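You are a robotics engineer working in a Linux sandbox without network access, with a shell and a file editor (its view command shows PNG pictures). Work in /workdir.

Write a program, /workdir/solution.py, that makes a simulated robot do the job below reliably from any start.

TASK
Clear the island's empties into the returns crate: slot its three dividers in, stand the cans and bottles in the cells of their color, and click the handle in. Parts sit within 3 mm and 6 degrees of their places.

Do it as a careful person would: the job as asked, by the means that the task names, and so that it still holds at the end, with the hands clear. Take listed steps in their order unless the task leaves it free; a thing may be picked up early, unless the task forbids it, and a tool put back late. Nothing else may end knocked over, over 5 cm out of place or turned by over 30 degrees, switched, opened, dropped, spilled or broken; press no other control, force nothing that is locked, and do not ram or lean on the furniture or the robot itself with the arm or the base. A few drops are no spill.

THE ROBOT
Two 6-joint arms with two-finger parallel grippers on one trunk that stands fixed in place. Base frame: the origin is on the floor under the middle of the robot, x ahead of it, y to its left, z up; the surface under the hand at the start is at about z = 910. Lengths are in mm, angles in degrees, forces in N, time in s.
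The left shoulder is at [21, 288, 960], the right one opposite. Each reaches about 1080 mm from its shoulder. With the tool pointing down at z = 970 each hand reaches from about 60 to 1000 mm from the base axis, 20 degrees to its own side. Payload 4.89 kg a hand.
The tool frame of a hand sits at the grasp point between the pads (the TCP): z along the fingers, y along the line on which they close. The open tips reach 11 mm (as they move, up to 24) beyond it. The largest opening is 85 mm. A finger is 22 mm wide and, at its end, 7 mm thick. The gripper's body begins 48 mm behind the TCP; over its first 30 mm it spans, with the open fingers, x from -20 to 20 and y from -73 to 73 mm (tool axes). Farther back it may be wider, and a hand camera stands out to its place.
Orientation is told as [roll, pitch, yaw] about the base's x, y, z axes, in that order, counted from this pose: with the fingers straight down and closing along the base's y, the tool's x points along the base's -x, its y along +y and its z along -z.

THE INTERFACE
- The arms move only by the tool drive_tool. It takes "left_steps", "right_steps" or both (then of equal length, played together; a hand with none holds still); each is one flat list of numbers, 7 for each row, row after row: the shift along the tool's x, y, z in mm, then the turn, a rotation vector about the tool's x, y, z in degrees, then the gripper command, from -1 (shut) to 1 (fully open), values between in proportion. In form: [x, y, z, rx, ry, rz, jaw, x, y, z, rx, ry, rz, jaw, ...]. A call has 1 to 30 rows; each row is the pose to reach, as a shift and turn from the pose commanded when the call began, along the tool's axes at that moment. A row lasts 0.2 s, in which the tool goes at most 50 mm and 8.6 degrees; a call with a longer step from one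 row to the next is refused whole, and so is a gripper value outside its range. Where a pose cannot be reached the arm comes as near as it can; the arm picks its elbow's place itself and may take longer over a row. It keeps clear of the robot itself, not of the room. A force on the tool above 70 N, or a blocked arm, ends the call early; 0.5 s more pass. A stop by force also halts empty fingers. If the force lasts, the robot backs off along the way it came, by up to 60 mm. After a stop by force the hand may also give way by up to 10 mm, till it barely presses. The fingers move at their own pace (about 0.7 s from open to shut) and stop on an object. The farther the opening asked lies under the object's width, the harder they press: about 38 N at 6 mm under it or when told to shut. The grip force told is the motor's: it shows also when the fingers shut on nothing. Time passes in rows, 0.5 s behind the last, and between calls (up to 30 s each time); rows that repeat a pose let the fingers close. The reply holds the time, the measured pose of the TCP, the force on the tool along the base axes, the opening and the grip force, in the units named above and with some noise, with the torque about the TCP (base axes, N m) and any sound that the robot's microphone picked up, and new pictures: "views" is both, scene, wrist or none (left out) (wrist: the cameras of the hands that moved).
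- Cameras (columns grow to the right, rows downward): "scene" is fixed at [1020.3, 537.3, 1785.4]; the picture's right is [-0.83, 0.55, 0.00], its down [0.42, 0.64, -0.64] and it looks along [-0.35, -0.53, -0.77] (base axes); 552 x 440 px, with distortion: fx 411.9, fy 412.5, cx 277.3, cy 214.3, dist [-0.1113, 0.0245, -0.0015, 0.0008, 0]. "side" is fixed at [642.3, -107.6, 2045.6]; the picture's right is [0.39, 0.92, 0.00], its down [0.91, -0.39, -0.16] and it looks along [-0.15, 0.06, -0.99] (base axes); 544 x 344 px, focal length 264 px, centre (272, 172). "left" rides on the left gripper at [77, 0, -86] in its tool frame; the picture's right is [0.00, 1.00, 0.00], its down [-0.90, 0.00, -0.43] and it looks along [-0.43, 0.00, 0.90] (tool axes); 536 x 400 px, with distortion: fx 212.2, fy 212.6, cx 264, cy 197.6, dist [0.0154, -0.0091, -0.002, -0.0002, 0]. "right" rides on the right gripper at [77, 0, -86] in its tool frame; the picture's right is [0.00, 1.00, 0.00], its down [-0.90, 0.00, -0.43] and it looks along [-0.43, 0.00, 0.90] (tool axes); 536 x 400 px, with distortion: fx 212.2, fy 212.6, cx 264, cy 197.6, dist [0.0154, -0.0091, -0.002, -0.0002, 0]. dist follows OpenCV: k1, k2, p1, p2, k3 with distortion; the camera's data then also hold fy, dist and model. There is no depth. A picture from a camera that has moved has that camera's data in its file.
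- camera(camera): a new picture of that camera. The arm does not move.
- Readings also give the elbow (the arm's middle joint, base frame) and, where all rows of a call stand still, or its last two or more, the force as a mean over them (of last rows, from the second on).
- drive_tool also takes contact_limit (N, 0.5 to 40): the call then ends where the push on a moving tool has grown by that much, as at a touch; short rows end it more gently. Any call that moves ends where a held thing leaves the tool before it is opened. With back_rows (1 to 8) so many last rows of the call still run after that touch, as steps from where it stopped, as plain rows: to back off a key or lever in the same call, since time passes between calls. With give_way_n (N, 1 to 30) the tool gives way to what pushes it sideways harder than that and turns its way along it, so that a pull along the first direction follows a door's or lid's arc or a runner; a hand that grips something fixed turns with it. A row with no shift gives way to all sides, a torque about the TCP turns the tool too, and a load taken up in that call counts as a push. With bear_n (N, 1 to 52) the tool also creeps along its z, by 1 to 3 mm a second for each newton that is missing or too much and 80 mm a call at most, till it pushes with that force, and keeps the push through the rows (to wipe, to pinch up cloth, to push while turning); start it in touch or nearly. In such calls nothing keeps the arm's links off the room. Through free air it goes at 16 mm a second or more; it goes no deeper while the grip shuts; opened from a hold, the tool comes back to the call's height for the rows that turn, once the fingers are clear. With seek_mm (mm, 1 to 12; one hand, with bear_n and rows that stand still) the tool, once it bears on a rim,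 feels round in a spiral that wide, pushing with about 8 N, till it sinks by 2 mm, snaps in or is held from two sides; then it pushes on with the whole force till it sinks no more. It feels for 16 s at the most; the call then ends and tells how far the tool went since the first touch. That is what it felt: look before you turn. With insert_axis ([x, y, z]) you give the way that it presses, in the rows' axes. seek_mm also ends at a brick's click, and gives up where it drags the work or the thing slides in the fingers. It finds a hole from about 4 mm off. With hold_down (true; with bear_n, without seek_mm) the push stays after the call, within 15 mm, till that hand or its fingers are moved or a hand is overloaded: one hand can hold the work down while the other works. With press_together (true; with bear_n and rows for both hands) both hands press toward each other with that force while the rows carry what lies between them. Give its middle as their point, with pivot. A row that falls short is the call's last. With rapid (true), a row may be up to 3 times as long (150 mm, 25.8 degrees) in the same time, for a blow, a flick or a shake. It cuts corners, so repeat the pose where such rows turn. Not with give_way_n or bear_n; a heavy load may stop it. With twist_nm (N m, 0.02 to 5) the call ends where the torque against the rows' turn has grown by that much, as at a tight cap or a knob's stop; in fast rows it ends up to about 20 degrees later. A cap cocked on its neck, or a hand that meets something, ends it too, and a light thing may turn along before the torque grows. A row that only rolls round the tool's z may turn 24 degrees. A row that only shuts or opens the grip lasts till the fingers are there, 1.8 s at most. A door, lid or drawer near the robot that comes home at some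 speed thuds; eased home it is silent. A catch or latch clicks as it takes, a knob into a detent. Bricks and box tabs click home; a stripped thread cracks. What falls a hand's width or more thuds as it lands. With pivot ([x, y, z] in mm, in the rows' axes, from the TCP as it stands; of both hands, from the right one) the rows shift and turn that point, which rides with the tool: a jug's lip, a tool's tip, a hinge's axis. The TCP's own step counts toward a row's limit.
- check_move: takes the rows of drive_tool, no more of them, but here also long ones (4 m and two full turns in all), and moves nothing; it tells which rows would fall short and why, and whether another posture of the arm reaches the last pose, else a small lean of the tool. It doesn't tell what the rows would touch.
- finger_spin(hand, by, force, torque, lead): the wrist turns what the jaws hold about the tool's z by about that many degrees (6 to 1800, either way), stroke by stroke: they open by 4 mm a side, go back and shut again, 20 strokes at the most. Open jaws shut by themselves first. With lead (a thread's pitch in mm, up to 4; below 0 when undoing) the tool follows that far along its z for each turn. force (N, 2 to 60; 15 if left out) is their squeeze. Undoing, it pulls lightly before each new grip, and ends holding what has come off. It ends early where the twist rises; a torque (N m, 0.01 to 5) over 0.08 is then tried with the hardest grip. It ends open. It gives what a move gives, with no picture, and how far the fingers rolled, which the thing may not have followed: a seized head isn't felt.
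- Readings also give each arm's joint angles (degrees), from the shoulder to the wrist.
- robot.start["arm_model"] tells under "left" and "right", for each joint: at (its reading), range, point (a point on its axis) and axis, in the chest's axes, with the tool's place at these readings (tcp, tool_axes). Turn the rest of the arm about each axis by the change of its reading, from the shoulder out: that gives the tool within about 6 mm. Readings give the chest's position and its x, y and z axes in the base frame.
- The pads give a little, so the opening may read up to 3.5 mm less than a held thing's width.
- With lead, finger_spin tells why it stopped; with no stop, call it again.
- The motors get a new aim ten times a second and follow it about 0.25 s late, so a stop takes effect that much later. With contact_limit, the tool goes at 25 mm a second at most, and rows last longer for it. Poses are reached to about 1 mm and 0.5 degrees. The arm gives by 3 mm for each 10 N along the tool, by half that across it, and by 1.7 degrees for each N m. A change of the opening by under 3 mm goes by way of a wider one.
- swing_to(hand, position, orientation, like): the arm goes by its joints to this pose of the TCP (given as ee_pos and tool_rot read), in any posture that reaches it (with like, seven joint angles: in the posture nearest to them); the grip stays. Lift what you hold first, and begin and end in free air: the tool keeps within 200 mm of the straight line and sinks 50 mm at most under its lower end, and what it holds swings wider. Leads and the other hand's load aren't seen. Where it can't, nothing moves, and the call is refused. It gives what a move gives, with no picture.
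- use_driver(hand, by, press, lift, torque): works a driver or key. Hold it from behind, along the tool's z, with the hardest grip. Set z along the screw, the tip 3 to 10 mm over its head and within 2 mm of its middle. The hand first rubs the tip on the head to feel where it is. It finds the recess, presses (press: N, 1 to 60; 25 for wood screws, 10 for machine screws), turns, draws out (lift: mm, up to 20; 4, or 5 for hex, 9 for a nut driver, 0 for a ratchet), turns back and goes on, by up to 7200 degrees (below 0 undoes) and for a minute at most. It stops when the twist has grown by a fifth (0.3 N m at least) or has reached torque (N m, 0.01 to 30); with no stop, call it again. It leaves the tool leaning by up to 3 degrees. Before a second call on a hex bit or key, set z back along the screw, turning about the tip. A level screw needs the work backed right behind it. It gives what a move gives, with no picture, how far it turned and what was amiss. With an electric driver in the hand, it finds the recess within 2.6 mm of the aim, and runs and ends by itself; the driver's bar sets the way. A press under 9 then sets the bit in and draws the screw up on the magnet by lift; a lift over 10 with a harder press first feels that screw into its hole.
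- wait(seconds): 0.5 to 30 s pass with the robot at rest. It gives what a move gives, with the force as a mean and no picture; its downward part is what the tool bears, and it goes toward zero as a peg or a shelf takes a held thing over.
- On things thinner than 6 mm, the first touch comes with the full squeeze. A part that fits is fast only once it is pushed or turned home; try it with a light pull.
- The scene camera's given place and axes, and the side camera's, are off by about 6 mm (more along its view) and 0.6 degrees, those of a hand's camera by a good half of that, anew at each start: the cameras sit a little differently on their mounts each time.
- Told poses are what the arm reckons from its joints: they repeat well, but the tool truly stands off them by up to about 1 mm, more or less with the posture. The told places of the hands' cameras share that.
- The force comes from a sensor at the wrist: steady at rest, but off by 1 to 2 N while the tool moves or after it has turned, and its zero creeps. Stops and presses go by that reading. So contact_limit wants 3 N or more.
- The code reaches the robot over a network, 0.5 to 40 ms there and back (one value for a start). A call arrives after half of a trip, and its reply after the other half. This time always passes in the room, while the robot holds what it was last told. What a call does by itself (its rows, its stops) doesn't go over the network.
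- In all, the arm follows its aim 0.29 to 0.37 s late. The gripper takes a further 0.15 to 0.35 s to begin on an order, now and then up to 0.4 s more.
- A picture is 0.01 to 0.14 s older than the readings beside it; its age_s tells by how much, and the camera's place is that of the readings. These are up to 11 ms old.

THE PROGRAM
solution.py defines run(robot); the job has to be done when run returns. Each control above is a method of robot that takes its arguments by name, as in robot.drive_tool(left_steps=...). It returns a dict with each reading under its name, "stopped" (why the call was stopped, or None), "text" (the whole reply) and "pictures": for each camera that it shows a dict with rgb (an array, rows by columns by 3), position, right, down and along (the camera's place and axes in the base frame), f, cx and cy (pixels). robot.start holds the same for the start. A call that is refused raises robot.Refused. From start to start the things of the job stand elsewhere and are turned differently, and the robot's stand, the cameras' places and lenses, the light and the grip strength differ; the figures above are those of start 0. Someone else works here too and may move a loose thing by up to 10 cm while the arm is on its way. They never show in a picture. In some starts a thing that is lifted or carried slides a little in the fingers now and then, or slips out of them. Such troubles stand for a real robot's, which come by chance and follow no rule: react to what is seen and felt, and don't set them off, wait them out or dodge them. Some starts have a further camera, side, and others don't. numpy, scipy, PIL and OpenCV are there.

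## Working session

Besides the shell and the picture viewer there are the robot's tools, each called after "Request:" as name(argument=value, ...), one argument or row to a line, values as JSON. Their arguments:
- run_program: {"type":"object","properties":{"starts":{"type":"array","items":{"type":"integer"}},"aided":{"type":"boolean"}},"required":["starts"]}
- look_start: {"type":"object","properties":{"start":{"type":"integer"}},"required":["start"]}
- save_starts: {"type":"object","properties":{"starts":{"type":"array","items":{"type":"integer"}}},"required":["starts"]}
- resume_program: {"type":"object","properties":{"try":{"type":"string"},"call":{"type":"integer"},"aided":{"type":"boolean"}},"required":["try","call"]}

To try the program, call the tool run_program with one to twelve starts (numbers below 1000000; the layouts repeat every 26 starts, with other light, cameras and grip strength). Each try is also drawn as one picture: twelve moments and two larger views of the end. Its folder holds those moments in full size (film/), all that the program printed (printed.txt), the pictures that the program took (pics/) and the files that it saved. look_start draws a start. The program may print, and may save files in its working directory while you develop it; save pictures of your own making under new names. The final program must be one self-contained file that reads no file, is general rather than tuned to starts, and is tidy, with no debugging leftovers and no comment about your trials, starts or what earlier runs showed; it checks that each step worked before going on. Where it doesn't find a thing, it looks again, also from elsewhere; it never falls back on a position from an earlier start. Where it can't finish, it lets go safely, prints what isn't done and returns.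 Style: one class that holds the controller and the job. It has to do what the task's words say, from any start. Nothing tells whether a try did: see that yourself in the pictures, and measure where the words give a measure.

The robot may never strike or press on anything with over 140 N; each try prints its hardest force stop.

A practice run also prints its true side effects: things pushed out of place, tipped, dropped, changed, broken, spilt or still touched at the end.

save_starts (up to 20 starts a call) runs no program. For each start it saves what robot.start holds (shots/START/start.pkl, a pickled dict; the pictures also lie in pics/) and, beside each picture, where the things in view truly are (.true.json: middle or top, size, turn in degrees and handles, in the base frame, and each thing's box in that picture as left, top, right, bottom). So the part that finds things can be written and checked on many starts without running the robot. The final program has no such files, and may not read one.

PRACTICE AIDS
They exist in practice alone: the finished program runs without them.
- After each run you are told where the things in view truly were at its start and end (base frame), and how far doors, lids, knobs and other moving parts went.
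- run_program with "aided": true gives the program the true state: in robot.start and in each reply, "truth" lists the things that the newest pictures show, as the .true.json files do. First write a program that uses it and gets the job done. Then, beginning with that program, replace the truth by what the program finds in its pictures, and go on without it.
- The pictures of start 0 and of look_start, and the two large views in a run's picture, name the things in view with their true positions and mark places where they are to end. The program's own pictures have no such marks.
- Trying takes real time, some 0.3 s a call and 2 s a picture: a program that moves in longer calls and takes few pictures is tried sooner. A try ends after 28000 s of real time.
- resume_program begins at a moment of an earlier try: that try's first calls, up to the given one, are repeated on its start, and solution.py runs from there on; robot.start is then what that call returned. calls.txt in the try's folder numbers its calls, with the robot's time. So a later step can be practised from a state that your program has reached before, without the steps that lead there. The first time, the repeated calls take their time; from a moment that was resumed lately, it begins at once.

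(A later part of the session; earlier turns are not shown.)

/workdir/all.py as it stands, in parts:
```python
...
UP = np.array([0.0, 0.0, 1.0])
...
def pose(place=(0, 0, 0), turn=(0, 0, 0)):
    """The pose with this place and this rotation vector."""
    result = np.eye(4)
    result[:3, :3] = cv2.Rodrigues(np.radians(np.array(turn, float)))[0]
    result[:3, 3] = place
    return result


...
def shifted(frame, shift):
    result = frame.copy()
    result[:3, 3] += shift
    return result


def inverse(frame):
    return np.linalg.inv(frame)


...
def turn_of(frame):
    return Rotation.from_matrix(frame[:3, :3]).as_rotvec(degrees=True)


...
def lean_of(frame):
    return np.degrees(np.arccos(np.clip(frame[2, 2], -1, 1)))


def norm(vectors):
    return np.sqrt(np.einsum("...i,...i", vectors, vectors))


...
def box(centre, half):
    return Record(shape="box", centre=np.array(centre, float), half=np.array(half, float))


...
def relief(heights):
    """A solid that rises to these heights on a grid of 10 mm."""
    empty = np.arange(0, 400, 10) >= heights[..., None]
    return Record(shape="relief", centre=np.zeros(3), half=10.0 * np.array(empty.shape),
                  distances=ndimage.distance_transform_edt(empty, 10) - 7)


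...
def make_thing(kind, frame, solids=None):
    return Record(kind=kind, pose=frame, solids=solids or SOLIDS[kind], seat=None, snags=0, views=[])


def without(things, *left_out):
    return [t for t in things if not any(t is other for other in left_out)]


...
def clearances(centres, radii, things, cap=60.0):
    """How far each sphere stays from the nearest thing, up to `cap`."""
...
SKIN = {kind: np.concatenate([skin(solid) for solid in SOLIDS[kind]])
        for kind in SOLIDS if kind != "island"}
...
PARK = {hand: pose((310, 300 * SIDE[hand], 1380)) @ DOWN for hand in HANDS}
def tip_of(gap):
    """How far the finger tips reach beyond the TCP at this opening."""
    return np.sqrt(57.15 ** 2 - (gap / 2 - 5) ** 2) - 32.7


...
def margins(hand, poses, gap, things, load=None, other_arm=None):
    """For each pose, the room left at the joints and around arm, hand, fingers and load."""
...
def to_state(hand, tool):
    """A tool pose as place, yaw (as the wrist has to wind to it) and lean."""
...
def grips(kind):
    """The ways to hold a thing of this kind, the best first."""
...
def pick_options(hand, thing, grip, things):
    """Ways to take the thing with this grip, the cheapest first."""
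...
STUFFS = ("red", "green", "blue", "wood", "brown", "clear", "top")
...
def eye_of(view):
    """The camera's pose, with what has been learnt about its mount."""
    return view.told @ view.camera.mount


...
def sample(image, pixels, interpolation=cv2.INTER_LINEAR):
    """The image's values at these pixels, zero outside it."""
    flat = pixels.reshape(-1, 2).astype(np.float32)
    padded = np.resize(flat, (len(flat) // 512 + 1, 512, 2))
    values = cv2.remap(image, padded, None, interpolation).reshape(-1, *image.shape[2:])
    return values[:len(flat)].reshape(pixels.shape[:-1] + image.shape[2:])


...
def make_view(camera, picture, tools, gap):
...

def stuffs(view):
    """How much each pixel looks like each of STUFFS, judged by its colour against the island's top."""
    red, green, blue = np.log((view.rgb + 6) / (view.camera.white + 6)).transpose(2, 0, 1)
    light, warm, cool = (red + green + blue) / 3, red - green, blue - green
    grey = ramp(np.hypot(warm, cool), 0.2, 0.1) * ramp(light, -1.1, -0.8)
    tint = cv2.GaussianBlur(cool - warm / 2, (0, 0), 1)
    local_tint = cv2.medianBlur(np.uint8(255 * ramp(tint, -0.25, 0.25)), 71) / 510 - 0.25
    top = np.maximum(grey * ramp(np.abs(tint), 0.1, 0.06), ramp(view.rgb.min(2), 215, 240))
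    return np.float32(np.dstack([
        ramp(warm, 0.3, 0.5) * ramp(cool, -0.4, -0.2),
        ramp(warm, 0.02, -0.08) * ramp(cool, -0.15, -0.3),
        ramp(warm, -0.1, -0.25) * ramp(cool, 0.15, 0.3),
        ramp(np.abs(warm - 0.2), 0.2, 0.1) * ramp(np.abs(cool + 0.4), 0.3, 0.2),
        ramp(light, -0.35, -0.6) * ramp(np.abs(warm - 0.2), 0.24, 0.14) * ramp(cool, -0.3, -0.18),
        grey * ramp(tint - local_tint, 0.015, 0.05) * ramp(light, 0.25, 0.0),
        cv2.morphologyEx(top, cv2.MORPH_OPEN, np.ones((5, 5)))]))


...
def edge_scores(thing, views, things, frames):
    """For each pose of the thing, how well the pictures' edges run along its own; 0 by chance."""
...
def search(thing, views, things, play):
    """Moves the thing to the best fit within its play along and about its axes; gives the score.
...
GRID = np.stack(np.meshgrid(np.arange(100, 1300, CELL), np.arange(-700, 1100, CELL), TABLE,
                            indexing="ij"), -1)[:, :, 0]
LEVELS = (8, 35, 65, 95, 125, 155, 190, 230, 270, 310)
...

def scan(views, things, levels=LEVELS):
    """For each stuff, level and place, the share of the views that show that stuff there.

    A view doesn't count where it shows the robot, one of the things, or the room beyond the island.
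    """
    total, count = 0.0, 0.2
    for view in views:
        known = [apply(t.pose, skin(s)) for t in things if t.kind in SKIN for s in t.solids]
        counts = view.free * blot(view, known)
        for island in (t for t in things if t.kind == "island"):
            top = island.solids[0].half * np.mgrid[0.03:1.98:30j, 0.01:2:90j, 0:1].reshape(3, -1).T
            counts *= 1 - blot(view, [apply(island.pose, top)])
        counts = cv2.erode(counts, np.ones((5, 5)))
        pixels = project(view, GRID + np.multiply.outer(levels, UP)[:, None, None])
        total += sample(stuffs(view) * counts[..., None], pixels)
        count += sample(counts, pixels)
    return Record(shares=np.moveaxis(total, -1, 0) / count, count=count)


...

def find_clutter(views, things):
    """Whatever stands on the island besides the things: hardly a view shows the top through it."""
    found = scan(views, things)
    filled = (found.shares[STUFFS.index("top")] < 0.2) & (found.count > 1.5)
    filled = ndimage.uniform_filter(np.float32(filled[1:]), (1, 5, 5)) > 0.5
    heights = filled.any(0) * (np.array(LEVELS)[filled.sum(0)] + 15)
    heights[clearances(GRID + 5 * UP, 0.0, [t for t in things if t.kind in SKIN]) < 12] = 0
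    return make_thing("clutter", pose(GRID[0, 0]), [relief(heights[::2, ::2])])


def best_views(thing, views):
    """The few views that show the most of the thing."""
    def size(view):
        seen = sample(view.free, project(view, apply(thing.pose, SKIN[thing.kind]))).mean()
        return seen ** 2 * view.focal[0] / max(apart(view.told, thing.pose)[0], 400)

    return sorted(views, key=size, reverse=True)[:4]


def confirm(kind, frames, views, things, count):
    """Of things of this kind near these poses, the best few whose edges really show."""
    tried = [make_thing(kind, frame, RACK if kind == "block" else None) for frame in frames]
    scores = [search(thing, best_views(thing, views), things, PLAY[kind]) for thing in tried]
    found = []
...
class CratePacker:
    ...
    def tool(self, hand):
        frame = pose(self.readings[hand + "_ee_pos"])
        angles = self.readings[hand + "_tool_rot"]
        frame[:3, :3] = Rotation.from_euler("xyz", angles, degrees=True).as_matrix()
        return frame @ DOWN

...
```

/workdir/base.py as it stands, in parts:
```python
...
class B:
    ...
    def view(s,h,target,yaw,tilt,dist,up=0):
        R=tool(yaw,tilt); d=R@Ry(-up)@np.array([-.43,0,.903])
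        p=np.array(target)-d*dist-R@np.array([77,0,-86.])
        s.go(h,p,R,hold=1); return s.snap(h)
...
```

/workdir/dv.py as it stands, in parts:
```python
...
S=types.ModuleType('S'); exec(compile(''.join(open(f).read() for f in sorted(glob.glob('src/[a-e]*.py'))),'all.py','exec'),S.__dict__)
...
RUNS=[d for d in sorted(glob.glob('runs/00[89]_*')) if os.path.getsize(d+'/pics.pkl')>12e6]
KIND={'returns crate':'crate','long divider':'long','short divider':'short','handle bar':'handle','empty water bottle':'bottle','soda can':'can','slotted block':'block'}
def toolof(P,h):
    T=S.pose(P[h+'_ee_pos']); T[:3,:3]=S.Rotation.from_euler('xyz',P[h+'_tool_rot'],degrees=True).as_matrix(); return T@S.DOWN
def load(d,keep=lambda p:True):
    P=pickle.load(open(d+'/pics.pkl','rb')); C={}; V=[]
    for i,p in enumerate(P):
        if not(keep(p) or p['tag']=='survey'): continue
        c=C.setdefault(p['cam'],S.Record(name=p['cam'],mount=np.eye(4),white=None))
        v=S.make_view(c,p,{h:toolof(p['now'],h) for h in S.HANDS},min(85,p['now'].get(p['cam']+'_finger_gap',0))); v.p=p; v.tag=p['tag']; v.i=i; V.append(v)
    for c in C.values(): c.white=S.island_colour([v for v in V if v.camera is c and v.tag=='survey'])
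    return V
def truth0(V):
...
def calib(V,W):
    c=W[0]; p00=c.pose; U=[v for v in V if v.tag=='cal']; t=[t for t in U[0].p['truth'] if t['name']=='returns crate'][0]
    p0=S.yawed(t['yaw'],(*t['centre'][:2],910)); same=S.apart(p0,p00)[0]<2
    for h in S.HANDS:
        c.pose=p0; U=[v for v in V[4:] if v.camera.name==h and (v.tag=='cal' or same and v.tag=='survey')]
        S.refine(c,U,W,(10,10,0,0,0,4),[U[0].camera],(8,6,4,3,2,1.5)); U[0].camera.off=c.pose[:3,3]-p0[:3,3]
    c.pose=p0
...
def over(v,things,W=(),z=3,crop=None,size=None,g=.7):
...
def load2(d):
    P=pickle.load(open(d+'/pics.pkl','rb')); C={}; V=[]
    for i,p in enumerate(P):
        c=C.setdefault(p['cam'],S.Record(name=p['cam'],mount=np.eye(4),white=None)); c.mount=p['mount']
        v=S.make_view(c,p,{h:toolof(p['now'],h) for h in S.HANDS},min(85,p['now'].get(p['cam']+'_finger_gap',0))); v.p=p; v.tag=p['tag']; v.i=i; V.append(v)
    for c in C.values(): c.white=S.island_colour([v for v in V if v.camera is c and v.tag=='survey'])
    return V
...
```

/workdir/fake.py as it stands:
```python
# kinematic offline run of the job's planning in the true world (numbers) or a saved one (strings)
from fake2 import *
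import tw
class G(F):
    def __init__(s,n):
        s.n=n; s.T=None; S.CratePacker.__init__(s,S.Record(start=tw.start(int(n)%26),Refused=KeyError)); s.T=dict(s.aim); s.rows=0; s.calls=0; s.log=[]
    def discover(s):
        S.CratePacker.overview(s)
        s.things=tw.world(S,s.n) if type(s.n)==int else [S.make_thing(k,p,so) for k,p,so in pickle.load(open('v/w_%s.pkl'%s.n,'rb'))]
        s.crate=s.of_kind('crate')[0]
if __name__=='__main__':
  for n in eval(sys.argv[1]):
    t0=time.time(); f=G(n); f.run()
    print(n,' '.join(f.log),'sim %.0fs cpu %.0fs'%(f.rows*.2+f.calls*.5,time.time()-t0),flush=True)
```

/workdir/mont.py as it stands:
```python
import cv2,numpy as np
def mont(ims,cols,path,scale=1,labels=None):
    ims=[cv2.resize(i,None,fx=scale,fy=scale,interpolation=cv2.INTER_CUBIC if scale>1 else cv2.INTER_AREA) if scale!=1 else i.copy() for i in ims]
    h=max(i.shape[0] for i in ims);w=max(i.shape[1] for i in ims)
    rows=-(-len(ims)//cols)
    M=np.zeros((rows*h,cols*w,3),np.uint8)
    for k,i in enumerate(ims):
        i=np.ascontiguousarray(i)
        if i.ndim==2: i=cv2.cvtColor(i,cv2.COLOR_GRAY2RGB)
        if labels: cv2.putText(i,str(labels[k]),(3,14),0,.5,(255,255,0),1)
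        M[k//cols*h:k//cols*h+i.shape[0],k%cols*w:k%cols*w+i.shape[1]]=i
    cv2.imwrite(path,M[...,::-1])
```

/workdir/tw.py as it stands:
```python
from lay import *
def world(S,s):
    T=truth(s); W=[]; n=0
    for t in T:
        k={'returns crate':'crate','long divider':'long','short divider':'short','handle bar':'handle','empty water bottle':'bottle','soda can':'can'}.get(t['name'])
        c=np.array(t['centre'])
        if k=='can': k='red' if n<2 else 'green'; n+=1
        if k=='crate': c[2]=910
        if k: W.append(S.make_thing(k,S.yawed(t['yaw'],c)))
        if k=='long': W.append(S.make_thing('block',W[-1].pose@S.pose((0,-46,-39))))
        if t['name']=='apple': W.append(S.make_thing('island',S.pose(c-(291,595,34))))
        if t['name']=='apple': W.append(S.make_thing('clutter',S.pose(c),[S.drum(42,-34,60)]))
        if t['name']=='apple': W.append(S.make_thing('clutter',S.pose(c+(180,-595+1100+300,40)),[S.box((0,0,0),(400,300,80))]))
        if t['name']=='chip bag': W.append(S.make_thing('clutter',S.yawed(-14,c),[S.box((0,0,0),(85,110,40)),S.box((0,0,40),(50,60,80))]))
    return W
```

View /workdir/v/a.png

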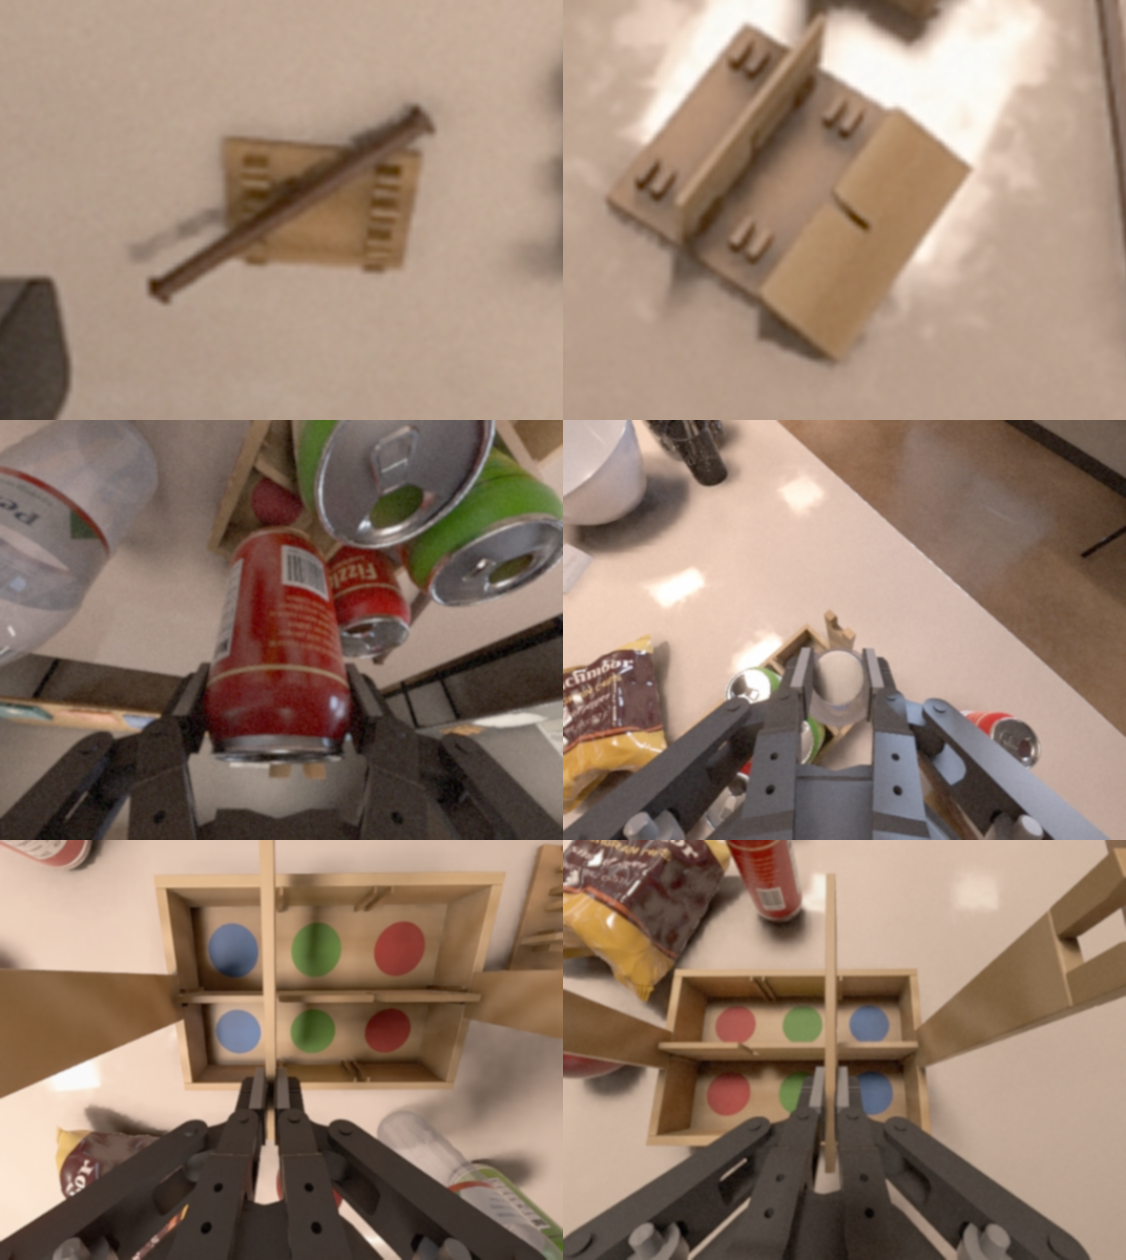

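```bash
cd /workdir && cat > m12.py <<'EOF'
# collect hover views with truth
from dv import *
H=[]
for d in RUNS+sorted(glob.glob('runs/01*')):
    if os.path.getsize(d+'/pics.pkl')<12e6: continue
    if d<'runs/010':
        V=load(d); calib(V,truth0(V))
    else: V=load2(d)
    for v in V:
        if v.tag!='hover' or v.p['hold'] is None or v.tool is None or v.p['cur'] is None: continue
        k=v.p['world'][v.p['cur']][0]; T=v.tool@v.p['hold']
        if k=='crate': continue
        C=[t for t in v.p['truth'] if KIND.get(t['name'])==('can' if k in S.CANS else k)]
        if not C: continue
        t=min(C,key=lambda t:S.norm(t['centre']-T[:3,3])); off=(t['centre']-T[:3,3])@v.tool[:3,:3]
        if S.norm(off)>40: continue
        p={a:b for a,b in v.p.items()}; p['mount']=v.camera.mount; p['white']=v.camera.white; p.update(kind=k,off=off,tilt=t['tilt']-S.lean_of(T),name=d[5:]+'#%d'%v.i); H.append(p)
pickle.dump(H,open('v/hover.pkl','wb')); print(len(H))
for p in H:
    if S.norm(p['off'])>2.6 or abs(p['tilt'])>1.6: print(p['name'],p['kind'],p['off'],'%.0f'%p['tilt'],'grip tilt %.0f'%S.turn_of(S.inverse(p['hold'])@S.DOWN)[1])
EOF
python3 m12.py
```

```text
299
008_start14#70 bottle [1.43 0.17 2.65] -0 grip tilt 30
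008_start19#46 short [-1.57 -0.58  3.83] 3 grip tilt 20
008_start19#47 short [ 1.84  0.31 -2.05] -0 grip tilt 20
008_start22#23 long [-0.78 -0.64  5.68] 1 grip tilt 10
008_start22#44 short [ 1.12  0.39 -1.04] 2 grip tilt 40
008_start42#74 handle [0.86 1.31 1.27] 9 grip tilt 0
008_start42#75 handle [-0.43 -1.06  0.3 ] 5 grip tilt 0
008_start42#76 handle [ 0.6  -1.04  0.5 ] 5 grip tilt 0
008_start42#77 handle [-0.03 -0.94  0.  ] 5 grip tilt 0
008_start42#78 handle [ 0.22 -1.38  0.7 ] 5 grip tilt 0
008_start8#74 handle [-2.21  1.72  1.36] 6 grip tilt 40
008_start8#75 handle [ 0.94 -1.05  0.05] 3 grip tilt 40
008_start8#76 handle [ 1.04 -0.89 -0.12] 2 grip tilt 40
009_start10#57 red [1.29 0.27 4.11] 1 grip tilt -15
009_start13#46 green [-2.54 -0.57  5.23] 5 grip tilt 30
009_start20#35 short [-1.34  0.09 -8.08] 10 grip tilt 0
009_start20#36 short [ 0.17 -0.69 -0.4 ] 10 grip tilt 0
009_start20#37 short [ 0.87  0.11 -0.67] 10 grip tilt 0
009_start20#38 short [ 0.88 -0.07 -0.94] 11 grip tilt 0
009_start34#79 handle [-1.25  0.6   1.04] 7 grip tilt 40
009_start48#41 green [-2.1  -0.42  7.51] 1 grip tilt 15
009_start48#68 red [-0.81 -0.31 -0.8 ] 3 grip tilt 0
009_start48#70 red [-0.31 -0.2  -3.7 ] 6 grip tilt 0
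009_start49#28 short [-1.28 -0.1   2.26] 3 grip tilt 10
009_start49#33 short [-1.48  0.23  3.85] 4 grip tilt 10
009_start68#23 long [-0.15 -0.14  7.19] -0 grip tilt 10
009_start68#34 short [0.02 0.37 4.87] 4 grip tilt 0
009_start68#52 red [ 1.74 -0.34  4.3 ] 1 grip tilt -15
009_start68#96 handle [-0.25  1.6   1.36] 13 grip tilt 0
009_start68#107 handle [-1.2  -0.13  3.99] -0 grip tilt 20
011_start22#20 long [-3.42  0.05  5.51] 1 grip tilt 10
011_start22#51 red [ 1.46 -0.32  4.27] 1 grip tilt -15
011_start22#67 bottle [-1.64 -0.39  6.91] 1 grip tilt 30
011_start48#40 red [1.66 0.42 2.55] -0 grip tilt -15
011_start48#60 bottle [-5.01 -0.15  5.8 ] -0 grip tilt 45
011_start48#61 bottle [ 5.43 -0.22  5.92] 2 grip tilt 49
011_start48#62 bottle [ 4.5  -0.23  5.57] 4 grip tilt 49
011_start48#63 bottle [ 4.52 -0.29  5.78] 3 grip tilt 49
011_start48#64 bottle [ 3.9  -0.85  4.57] 4 grip tilt 49
011_start48#65 bottle [ 3.54 -0.13  5.04] 3 grip tilt 49
011_start48#92 bottle [ 2.72 -0.97  3.66] 2 grip tilt 30
011_start48#96 bottle [2.79 0.06 3.87] 2 grip tilt 30
011_start68#25 short [-0.47  0.16 17.31] 0 grip tilt 0
```

```bash
cd /workdir && cat > m13.py <<'EOF'
from dv import *
H=pickle.load(open('v/hover.pkl','rb')); R=[]
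D=np.arange(-2,25,1.); A=np.arange(-8,8.1,1.); Y=(-1,-.5,0,.5,1)
for p in H:
    c=S.Record(name=p['cam'],mount=p['mount'],white=p['white']); v=S.make_view(c,p,{h:toolof(p['now'],h) for h in S.HANDS},min(85,p['now'][p['cam']+'_finger_gap']))
    t=S.make_thing(p['kind'],v.tool@p['hold']); piv=v.tool@S.pose((0,0,S.tip_of(p['now'][p['cam']+'_finger_gap'])-14))
    F=np.array([S.shifted(piv@S.pose((0,y,0),(0,a,0))@S.inverse(piv)@t.pose,-d*S.UP) for d in D for a in A for y in Y])
    sc=S.edge_scores(t,[v],[],F).reshape(len(D),len(A),len(Y)); R.append(dict(name=p['name'],kind=p['kind'],sc=sc,down=-(v.tool[:3,:3]@p['off'])[2],tilt=p['tilt']))
pickle.dump(R,open('v/slip.pkl','wb'))
EOF
python3 m13.py; cat > m14.py <<'EOF'
import pickle,numpy as np
R=pickle.load(open('v/slip.pkl','rb')); D=np.arange(-2,25,1.); A=np.arange(-8,8.1,1.)
for k in('long','short','handle','red','green','bottle'):
    n=0
    for r in R:
        if r['kind']!=k: continue
        n+=1; sc=r['sc'].max(2); pen=sc-0.02*np.minimum(abs(D),4)[:,None]-0.02*np.minimum(abs(A),4); i,j=np.unravel_index(pen.argmax(),pen.shape)
        if abs(D[i])>2 or abs(A[j])>1 or abs(r['down'])>2.5 or abs(r['tilt'])>1.6: print('  ',r['name'],'true %.1f %.0f'%(r['down'],r['tilt']),'est',D[i],A[j],'score %.2f -> %.2f'%(sc[2,8],sc[i,j]))
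    print(k,n)
EOF
python3 m14.py
```

```text
   008_start22#23 true 5.7 1 est 0.0 0.0 score 0.36 -> 0.36
   008_start23#23 true 0.0 -0 est 0.0 -8.0 score 0.26 -> 0.35
   009_start15#23 true -0.5 -0 est 0.0 -2.0 score 0.30 -> 0.37
   009_start48#23 true 0.0 -0 est 0.0 -3.0 score 0.28 -> 0.35
   009_start68#23 true 7.1 -0 est 0.0 0.0 score 0.34 -> 0.34
   011_start22#20 true 6.0 1 est 0.0 0.0 score 0.30 -> 0.30
long 28
   008_start19#46 true 4.1 3 est 0.0 0.0 score 0.14 -> 0.14
   008_start19#47 true -2.6 -0 est 0.0 0.0 score 0.15 -> 0.15
   008_start22#44 true -1.5 2 est 0.0 1.0 score 0.49 -> 0.51
   008_start22#45 true -1.1 1 est 0.0 2.0 score 0.47 -> 0.54
   008_start23#28 true -0.2 -0 est 24.0 0.0 score 0.41 -> 0.53
   008_start42#33 true 0.3 -0 est 11.0 0.0 score 0.26 -> 0.40
   009_start13#28 true -0.4 -0 est 14.0 0.0 score 0.42 -> 0.51
   009_start13#33 true -0.8 -0 est 0.0 -8.0 score 0.41 -> 0.50
   009_start20#28 true 0.0 -0 est 18.0 0.0 score 0.42 -> 0.52
   009_start20#35 true -8.1 10 est 0.0 0.0 score 0.08 -> 0.08
   009_start20#36 true -0.4 10 est 0.0 0.0 score 0.19 -> 0.19
   009_start20#37 true -0.7 10 est 0.0 0.0 score 0.18 -> 0.18
   009_start20#38 true -0.9 11 est 0.0 0.0 score 0.19 -> 0.19
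   009_start49#28 true 2.4 3 est 0.0 0.0 score 0.46 -> 0.46
   009_start49#33 true 4.0 4 est 0.0 0.0 score 0.34 -> 0.34
   009_start68#29 true -0.3 -0 est 10.0 0.0 score 0.42 -> 0.51
   009_start68#34 true 4.9 4 est 24.0 0.0 score 0.38 -> 0.50
   011_start20#28 true 0.2 0 est 0.0 -2.0 score 0.18 -> 0.28
   011_start68#25 true 17.2 0 est 24.0 0.0 score 0.34 -> 0.49
short 72
   008_start42#74 true 1.3 9 est 0.0 0.0 score 0.25 -> 0.25
   008_start42#75 true 0.3 5 est 0.0 0.0 score 0.28 -> 0.28
   008_start42#76 true 0.5 5 est 0.0 0.0 score 0.27 -> 0.27
   008_start42#77 true -0.0 5 est 0.0 0.0 score 0.27 -> 0.27
   008_start42#78 true 0.7 5 est 0.0 0.0 score 0.27 -> 0.27
   008_start8#74 true 2.5 6 est 0.0 -1.0 score 0.30 -> 0.36
   008_start8#75 true -0.6 3 est 0.0 0.0 score 0.39 -> 0.39
   008_start8#76 true -0.8 2 est 0.0 0.0 score 0.38 -> 0.38
   009_start34#79 true 1.6 7 est 0.0 -1.0 score 0.35 -> 0.37
   009_start34#83 true 0.3 -0 est 0.0 -3.0 score 0.23 -> 0.29
   009_start68#96 true 1.4 13 est 0.0 0.0 score 0.30 -> 0.30
   009_start68#107 true 4.2 -0 est 2.0 0.0 score 0.23 -> 0.33
handle 27
   009_start10#57 true 4.3 1 est 6.0 0.0 score 0.30 -> 0.41
   009_start48#68 true -0.8 3 est 0.0 -1.0 score 0.31 -> 0.37
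   009_start48#70 true -3.7 6 est 0.0 -4.0 score 0.14 -> 0.30
   009_start49#56 true 1.4 -0 est 3.0 0.0 score 0.35 -> 0.45
   009_start68#52 true 4.6 1 est 6.0 0.0 score 0.24 -> 0.47
   011_start22#51 true 4.5 1 est 5.0 0.0 score 0.27 -> 0.46
   011_start48#40 true 2.9 -0 est 2.0 0.0 score 0.26 -> 0.47
red 62
   009_start10#52 true 0.1 -0 est 12.0 0.0 score 0.20 -> 0.43
   009_start13#46 true 5.8 5 est 1.0 0.0 score 0.25 -> 0.30
   009_start2#46 true 0.7 -0 est 3.0 0.0 score 0.34 -> 0.44
   009_start48#41 true 7.8 1 est 7.0 0.0 score 0.28 -> 0.45
green 40
   008_start14#65 true -0.0 -0 est 2.0 -3.0 score 0.21 -> 0.42
   008_start14#70 true 1.6 -0 est 10.0 0.0 score 0.23 -> 0.41
   008_start8#66 true 1.1 -0 est 7.0 2.0 score 0.18 -> 0.40
   009_start34#66 true 0.4 -0 est 3.0 0.0 score 0.26 -> 0.40
   009_start35#66 true -0.0 -0 est 3.0 0.0 score 0.29 -> 0.41
   009_start49#70 true 2.2 1 est 10.0 0.0 score 0.18 -> 0.41
   011_start22#67 true 6.8 1 est 11.0 1.0 score 0.09 -> 0.40
   011_start22#72 true 2.1 -0 est 9.0 0.0 score 0.17 -> 0.36
   011_start22#76 true 1.6 -0 est 9.0 0.0 score 0.20 -> 0.41
   011_start22#80 true 1.7 -0 est 6.0 0.0 score 0.29 -> 0.45
   011_start22#84 true 2.1 -0 est 7.0 0.0 score 0.16 -> 0.39
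   011_start22#88 true 2.1 -0 est 7.0 0.0 score 0.28 -> 0.44
   011_start48#60 true 7.6 -0 est 10.0 0.0 score 0.23 -> 0.34
   011_start48#61 true -0.2 2 est 0.0 0.0 score 0.34 -> 0.34
   011_start48#62 true 0.3 4 est 0.0 -1.0 score 0.34 -> 0.36
   011_start48#63 true 0.4 3 est 0.0 0.0 score 0.35 -> 0.35
   011_start48#64 true 0.0 4 est 0.0 0.0 score 0.33 -> 0.33
   011_start48#65 true 0.6 3 est 0.0 0.0 score 0.35 -> 0.35
   011_start48#92 true 1.8 2 est 1.0 1.0 score 0.28 -> 0.37
   011_start48#96 true 2.0 2 est 1.0 1.0 score 0.24 -> 0.32
   011_start48#100 true 1.2 -0 est 8.0 0.0 score 0.26 -> 0.38
bottle 70
```

```bash
cd /workdir && grep -v packed o0.txt | tail -4 | cut -c1-250
cat > m11.py <<'EOF'
from fake import *
T=tw.world(S,10); g=max((t for t in T if t.kind=='green'),key=lambda t:t.pose[1,3])
for W in (T,[t for t in T if len(t.solids)!=2 or t.kind!='clutter']):
  for gr in S.grips('green'):
    P=S.pick_options('left',g,gr,W); print(round(S.turn_of(gr.pose@S.DOWN)[1]),[(round(p.cost),S.to_state('left',p.tools[2])[3:],S.margins('left',p.tools,85,S.without(W,g)).min(0)) for p in P[:2]]) if P else 0
  print()
I=[S.make_thing('island',S.pose((150,-1500,910))),S.UNSEEN]
print(S.margins('left',[S.PARK['left']],85,I))
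for p,l in (((600,170,1320),22),((470,340,1370),10),((450,200,1330),16),((660,330,1340),16),((740,400,1300),16),((700,400,1320),14)): print(p,S.margins('left',[S.pose(p,(0,-l,0))@S.DOWN],85,I))
EOF
OMP_NUM_THREADS=1 python3 m11.py
```

```text
20 lon:r-10(13) sho:r-10(17) sho:r+0(12) gre:l+0(2) gre:l+0(3) red:l+30(17) red:r+30(30) bot:l-15(2) bot:l-15(2) han:r-30(15) sim 397s cpu 107s
21 lon:l-10(13) sho:r+0(17) sho:r-10(9) gre:l+0(2) gre:l-15(3) red:l+30(15) red:l+30(32) bot:l+0(1) bot:l-15(2) han:r-20(13) sim 396s cpu 67s
22 lon:r-10(17) sho:r-30(43) sho:r-10(11) gre:l-15(3) gre:r-15(12) red:l+15(21) bot:r-45(6) red:r-45(40)->[ 540. -330.] red:l+15(30) bot:l-30(4) han:r-30(15) sim 464s cpu 83s
23 lon:r-10(14) sho:r-10(18) sho:r+0(10) gre:l+0(2) gre:l-15(4) red:l+15(15) red:r-30(39)->[390.  30.] red:l+30(29) bot:l+0(1) bot:l-30(4) han:l-20(12) sim 442s cpu 85s

45 [(8, array([-79.,  -0.,  45.]), array([389., 236.,  81., 296.,   7.,  60.,  60.])), (11, array([-64.,   0.,  45.]), array([332., 297.,  85., 294.,   5.,  60.,  60.]))]
-45 [(8, array([101.,   0., -45.]), array([389., 230.,  81., 296.,   7.,  60.,  60.])), (11, array([116.,   0., -45.]), array([332., 173.,  85., 294.,   5.,  60.,  60.]))]
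60 [(2, array([-79.,  -0.,  60.]), array([393., 264.,  37., 291.,  27.,  60.,  60.])), (2, array([-64.,   0.,  60.]), array([318., 339.,  49., 292.,  22.,  60.,  60.]))]
-60 [(2, array([101.,   0., -60.]), array([393., 190.,  37., 291.,  27.,  52.,  60.])), (2, array([116.,  -0., -60.]), array([318., 126.,  49., 292.,  22.,  52.,  60.]))]
75 [(2, array([-49.,  -0.,  75.]), array([229., 446.,  51., 262.,  21.,  57.,  60.])), (6, array([-109.,   -0.,   75.]), array([540.,  56.,  17., 142.,  17.,  58.,  60.]))]
-75 [(6, array([131.,   0., -75.]), array([229.,  32.,  51., 262.,  21.,  19.,  60.])), (9, array([ 71.,   0., -75.]), array([540., 399.,  17., 142.,  17.,  19.,  60.]))]

[[135. 503.  87. 224.  24.  60.  60.]]
(600, 170, 1320) [[132. 474. 200. 320.  60.  60.  60.]]
(470, 340, 1370) [[132. 488. 187. 271.   2.  60.  60.]]
(450, 200, 1330) [[176. 472. 201. 303.  60.  60.  60.]]
(660, 330, 1340) [[ 87. 499. 212. 305.  18.  60.  60.]]
(740, 400, 1300) [[ 70. 482. 207. 313.  -6.  60.  60.]]
(700, 400, 1320) [[ 73. 480. 208. 301.  -8.  60.  60.]]
```

```bash
cd /workdir && cat > m10.py <<'EOF'
from dv import *
I=[]
def wld(v): return [S.make_thing(k,p) for k,p,s in v.p['world'] if k!='clutter']
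for d in ('010_start1','011_start3','011_start19','011_start48'):
    V=load2('runs/'+d); n=[v.i for v in V if v.tag=='inspect'][0]; W=wld(V[n]); V=V[:n]
    L=np.arange(30,311,20); f=S.scan(V,W,L); top=f.shares[-1]
    for name,filled in (('.2',top<.2),('.1',top<.1),('.05',top<.05)):
        filled=S.ndimage.uniform_filter(np.float32(filled&(f.count>1.5)),(1,5,5))>.5
        H=filled.any(0)*(filled.sum(0)*20+20)
        im=cv2.applyColorMap(np.uint8(np.clip(H,0,255)),cv2.COLORMAP_JET)[...,::-1].copy(); im[H==0]=255
        im=cv2.resize(im[20:190,130:320],None,fx=2,fy=2,interpolation=0); I.append(im)
        T={t['name']:t for v in V for t in v.p['truth']}
        print(d,name,[H[S.norm((S.GRID-T[k]['centre'])[...,:2])<r].max() for k,r in(('chip bag',100),('apple',40))])
mont(I,3,'v/a.png')
EOF
python3 m10.py
```

```text
010_start1 .2 [np.int64(180), np.int64(120)]
010_start1 .1 [np.int64(180), np.int64(100)]
010_start1 .05 [np.int64(160), np.int64(100)]
011_start3 .2 [np.int64(160), np.int64(120)]
011_start3 .1 [np.int64(140), np.int64(100)]
011_start3 .05 [np.int64(120), np.int64(100)]
011_start19 .2 [np.int64(200), np.int64(120)]
011_start19 .1 [np.int64(160), np.int64(100)]
011_start19 .05 [np.int64(160), np.int64(100)]
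011_start48 .2 [np.int64(220), np.int64(100)]
011_start48 .1 [np.int64(220), np.int64(100)]
011_start48 .05 [np.int64(180), np.int64(100)]
```

View /workdir/v/a.png

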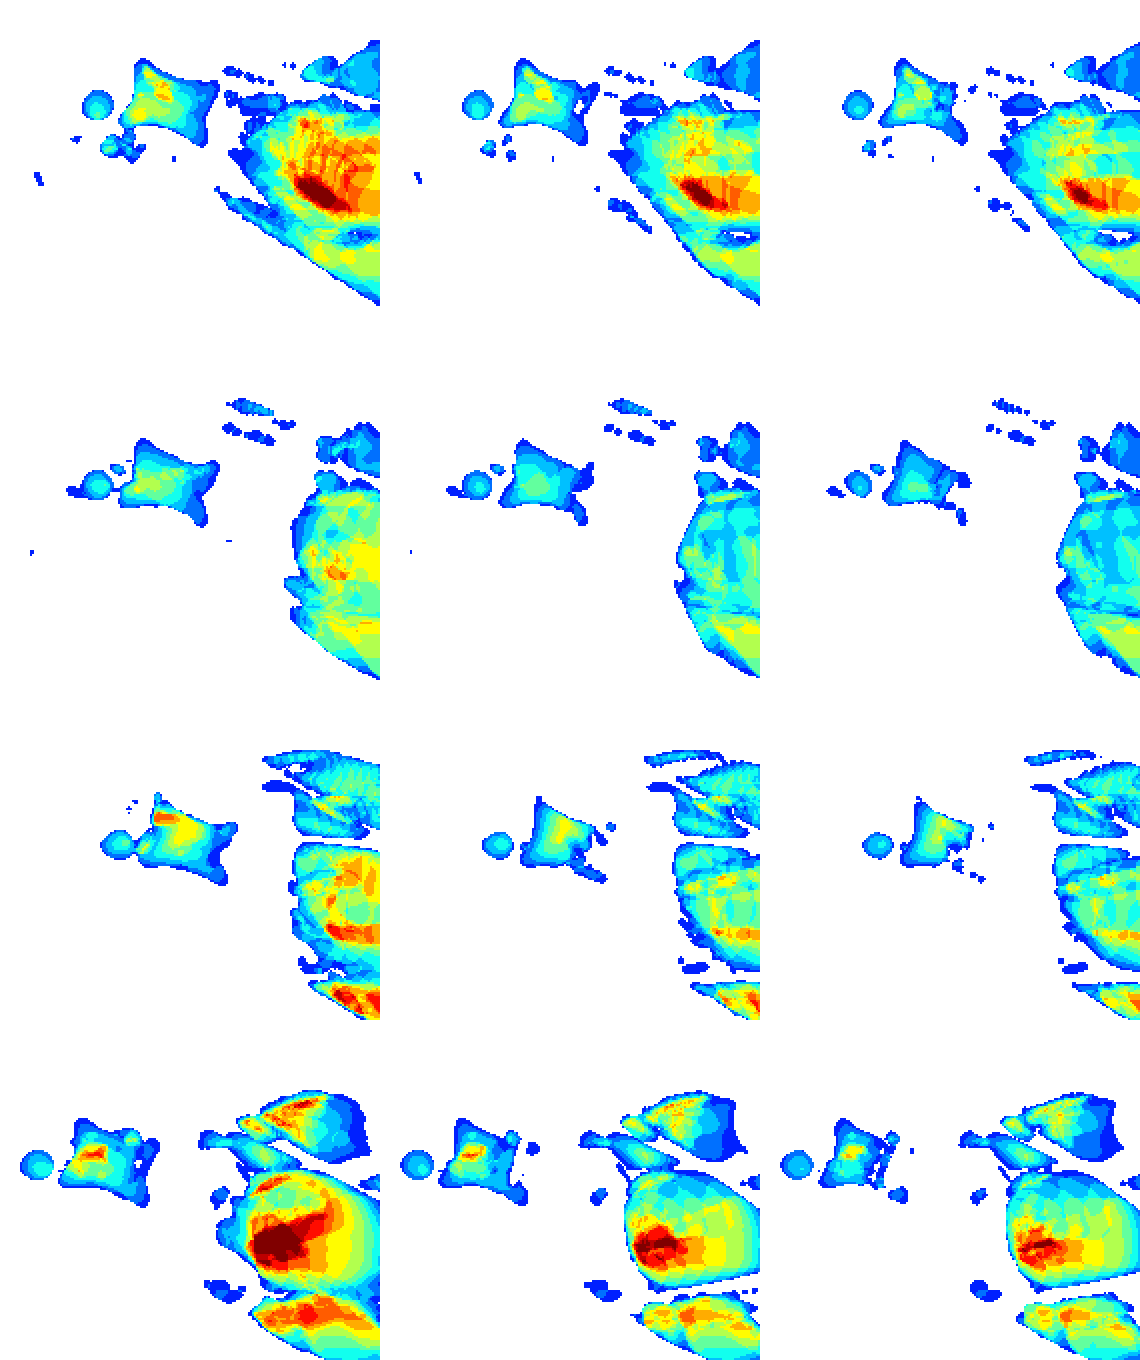

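```bash
cd /workdir && cat > m10.py <<'EOF'
from dv import *
I=[]
def wld(v): return [S.make_thing(k,p) for k,p,s in v.p['world'] if k!='clutter']
old=S.stuffs
def st(v):
    c=np.log((v.rgb+6)/(v.camera.white+6)).clip(-2.5,.2); return np.float32(np.dstack([c,(c*c).sum(2),old(v)[...,-1]]))
S.stuffs=st
for d in ('010_start1','011_start3','011_start19','011_start48'):
    V=load2('runs/'+d); n=[v.i for v in V if v.tag=='inspect'][0]; W=wld(V[n]); V=V[:n]
    L=np.arange(0,311,10); f=S.scan(V,W,L); top=f.shares[-1]; k=f.count/np.maximum(f.count-.2,.1)
    var=f.shares[3]*k-((f.shares[:3]*k)**2).sum(0); var=S.ndimage.uniform_filter(var*f.count/np.maximum(f.count-1.2,.5),(1,7,7))
    filled=S.ndimage.uniform_filter(np.float32((top<.2)&(f.count>1.5)),(1,5,5))>.5
    H0=filled[2:].any(0)*(filled[2:].sum(0)*10+10); under=L[:,None,None]<=H0
    for name in (99,1.6,1.3):
        ok=under&(var<name*np.where(under,var,9).min(0)+.05)
        H=(ok*L[:,None,None]).max(0)
        im=cv2.applyColorMap(np.uint8(np.clip(H,0,255)),cv2.COLORMAP_JET)[...,::-1].copy(); im[H==0]=255
        im=cv2.resize(im[20:190,130:320],None,fx=2,fy=2,interpolation=0); I.append(im)
        T={t['name']:t for v in V for t in v.p['truth']}
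        print(d,name,[np.percentile(H[S.norm((S.GRID-T[k]['centre'])[...,:2])<r],(10,50,100)) for k,r in(('chip bag',80),('apple',30))])
mont(I,3,'v/a.png')
EOF
python3 m10.py
```

```text
010_start1 99 [array([ 50., 100., 170.]), array([ 60.,  80., 110.])]
010_start1 1.6 [array([ 50.,  80., 130.]), array([60., 60., 80.])]
010_start1 1.3 [array([ 50.,  70., 100.]), array([50., 60., 70.])]
011_start3 99 [array([ 30.,  90., 140.]), array([ 70.,  80., 110.])]
011_start3 1.6 [array([ 30.,  80., 130.]), array([50., 70., 90.])]
011_start3 1.3 [array([ 30.,  70., 120.]), array([40., 60., 70.])]
011_start19 99 [array([ 40.,  90., 190.]), array([ 60.,  80., 110.])]
011_start19 1.6 [array([ 40.,  90., 170.]), array([ 50.,  70., 110.])]
011_start19 1.3 [array([ 40.,  80., 160.]), array([40., 60., 90.])]
011_start48 99 [array([ 40.,  90., 210.]), array([ 70.,  80., 100.])]
011_start48 1.6 [array([ 40.,  80., 180.]), array([50., 70., 90.])]
011_start48 1.3 [array([ 40.,  80., 150.]), array([50., 60., 70.])]
```

View /workdir/v/a.png

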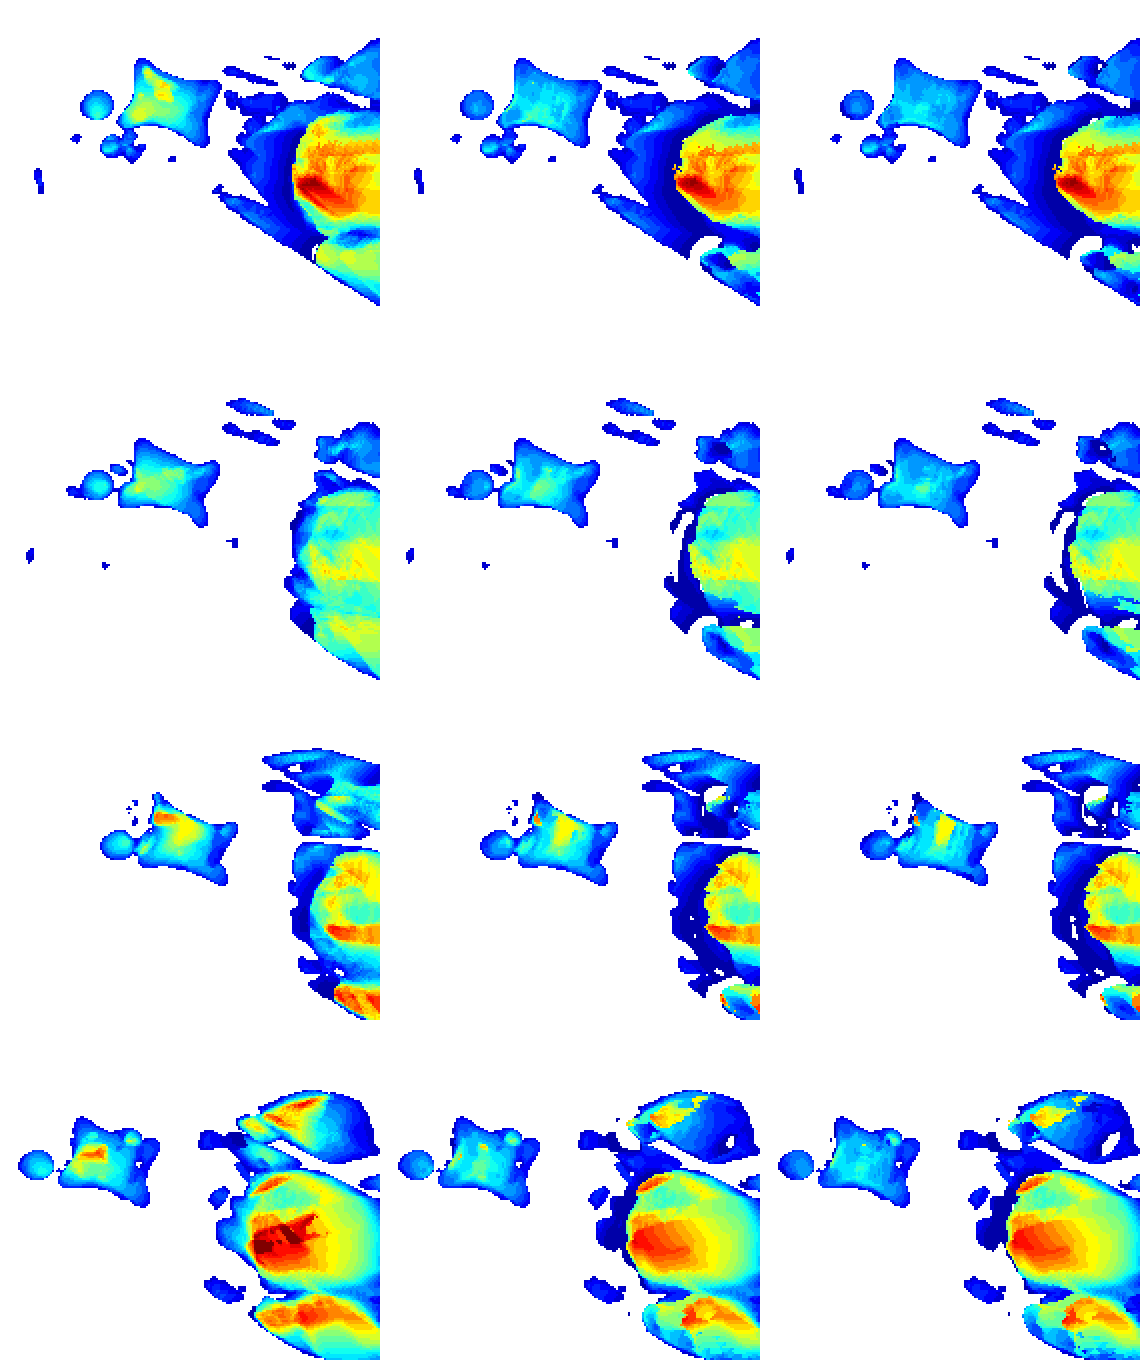

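```bash
cd /workdir && cat > ed.py <<'EOF'
class E:
    def __init__(s,n):
        import glob; s.p=glob.glob('src/%s*.py'%n)[0]; s.s=open(s.p).read()
    def __enter__(s): return s
    def __exit__(s,t,*a):
        if not t: open(s.p,'w').write(s.s)
    def rep(s,a,b):
        assert s.s.count(a)==1,(s.s.count(a),a); s.s=s.s.replace(a,b)
    def span(s,a,b,new):
        i=s.s.index(a); j=s.s.index(b,i+1) if b else len(s.s); s.s=s.s[:i]+new+s.s[j:]
EOF
python3 - <<'EOF'
from ed import E
with E('d_look') as e:
    e.rep('def scan(views, things, levels=LEVELS):','def scan(views, things, levels=LEVELS, measure=stuffs):')
    e.rep('sample(stuffs(view) * counts','sample(measure(view) * counts')
    e.span('def find_clutter','def best_views','''def find_clutter(views, things):
    """Whatever stands on the island besides the things.

    Hardly a view shows the island's top through it, and on its surface the views agree in colour.
    """
    def measure(view):
        tones = tones_of(view).clip(-2.5, 0.2)
        return np.float32(np.dstack([tones, norm(tones) ** 2, stuffs(view)[..., STUFFS.index("top")]]))

    levels = np.arange(15, 316, 15)
    found = scan(views, things, levels, measure)
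    *tones, square, top = found.shares * found.count / np.maximum(found.count - 0.2, 0.1)
    filled = ndimage.uniform_filter(np.float32((top < 0.2) & (found.count > 1.5)), (1, 5, 5)) > 0.5
    hull = levels[filled[1:].sum(0)] * filled[1:].any(0)
    discord = (square - np.square(tones).sum(0)) * found.count / np.maximum(found.count - 1.2, 0.5)
    discord = np.moveaxis(ndimage.uniform_filter(discord, (1, 7, 7)), 0, -1) + 9 * (levels > hull[..., None])
    surface = (levels * (discord < 1.3 * discord.min(-1, keepdims=True) + 0.05)).max(-1)
    heights = (hull > 0) * (np.maximum(surface, hull / 2) + 12)
    heights[clearances(GRID + 5 * UP, 0.0, [t for t in things if t.kind in SKIN]) < 12] = 0
    return make_thing("clutter", pose(GRID[0, 0]), [relief(heights[::2, ::2])])


''')
with E('c_view') as e:
    e.rep('''def stuffs(view):
    """How much each pixel looks like each of STUFFS, judged by its colour against the island's top."""
    red, green, blue = np.log((view.rgb + 6) / (view.camera.white + 6)).transpose(2, 0, 1)
''','''def tones_of(view):
    """The picture's colours against that of the island's top, as logarithms."""
    return np.log((view.rgb + 6) / (view.camera.white + 6))


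def stuffs(view):
    """How much each pixel looks like each of STUFFS."""
    red, green, blue = tones_of(view).transpose(2, 0, 1)
''')
EOF
cat >> dv.py <<'EOF'
def wld(v):
    R=[S.make_thing(k,p) for k,p,s in v.p['world'] if k!='clutter']
    for t,(k,p,s) in zip(R,[w for w in v.p['world'] if w[0]!='clutter']): t.seat=s
    return R
EOF
cat > m9.py <<'EOF'
from dv import *
I=[]
for d,ids in (('010_start0',(24,55,56)),('011_start22',(90,91)),('011_start3',(54,))):
    V=load2('runs/'+d)
    for i in ids:
        v=V[i]; b=[t for t in wld(v) if t.kind=='block'][0]; S.search(b,[v],[],(4,4,0,0,0,1.5))
        b.solids=b.solids+[S.box((sx*50,y+sy*6,15.5),(9,3,7.5)) for sx in(-1,1) for y in(46,11,-24) for sy in(-1,1)]
        z=min(5,900/S.norm(S.eye_of(v)[:3,3]-b.pose[:3,3])); I.append(over(v,[b],[],z,b.pose[:3,3],(600,450)))
mont(I,2,'v/a.png')
EOF
python3 m9.py
```

```text
(no output)
```

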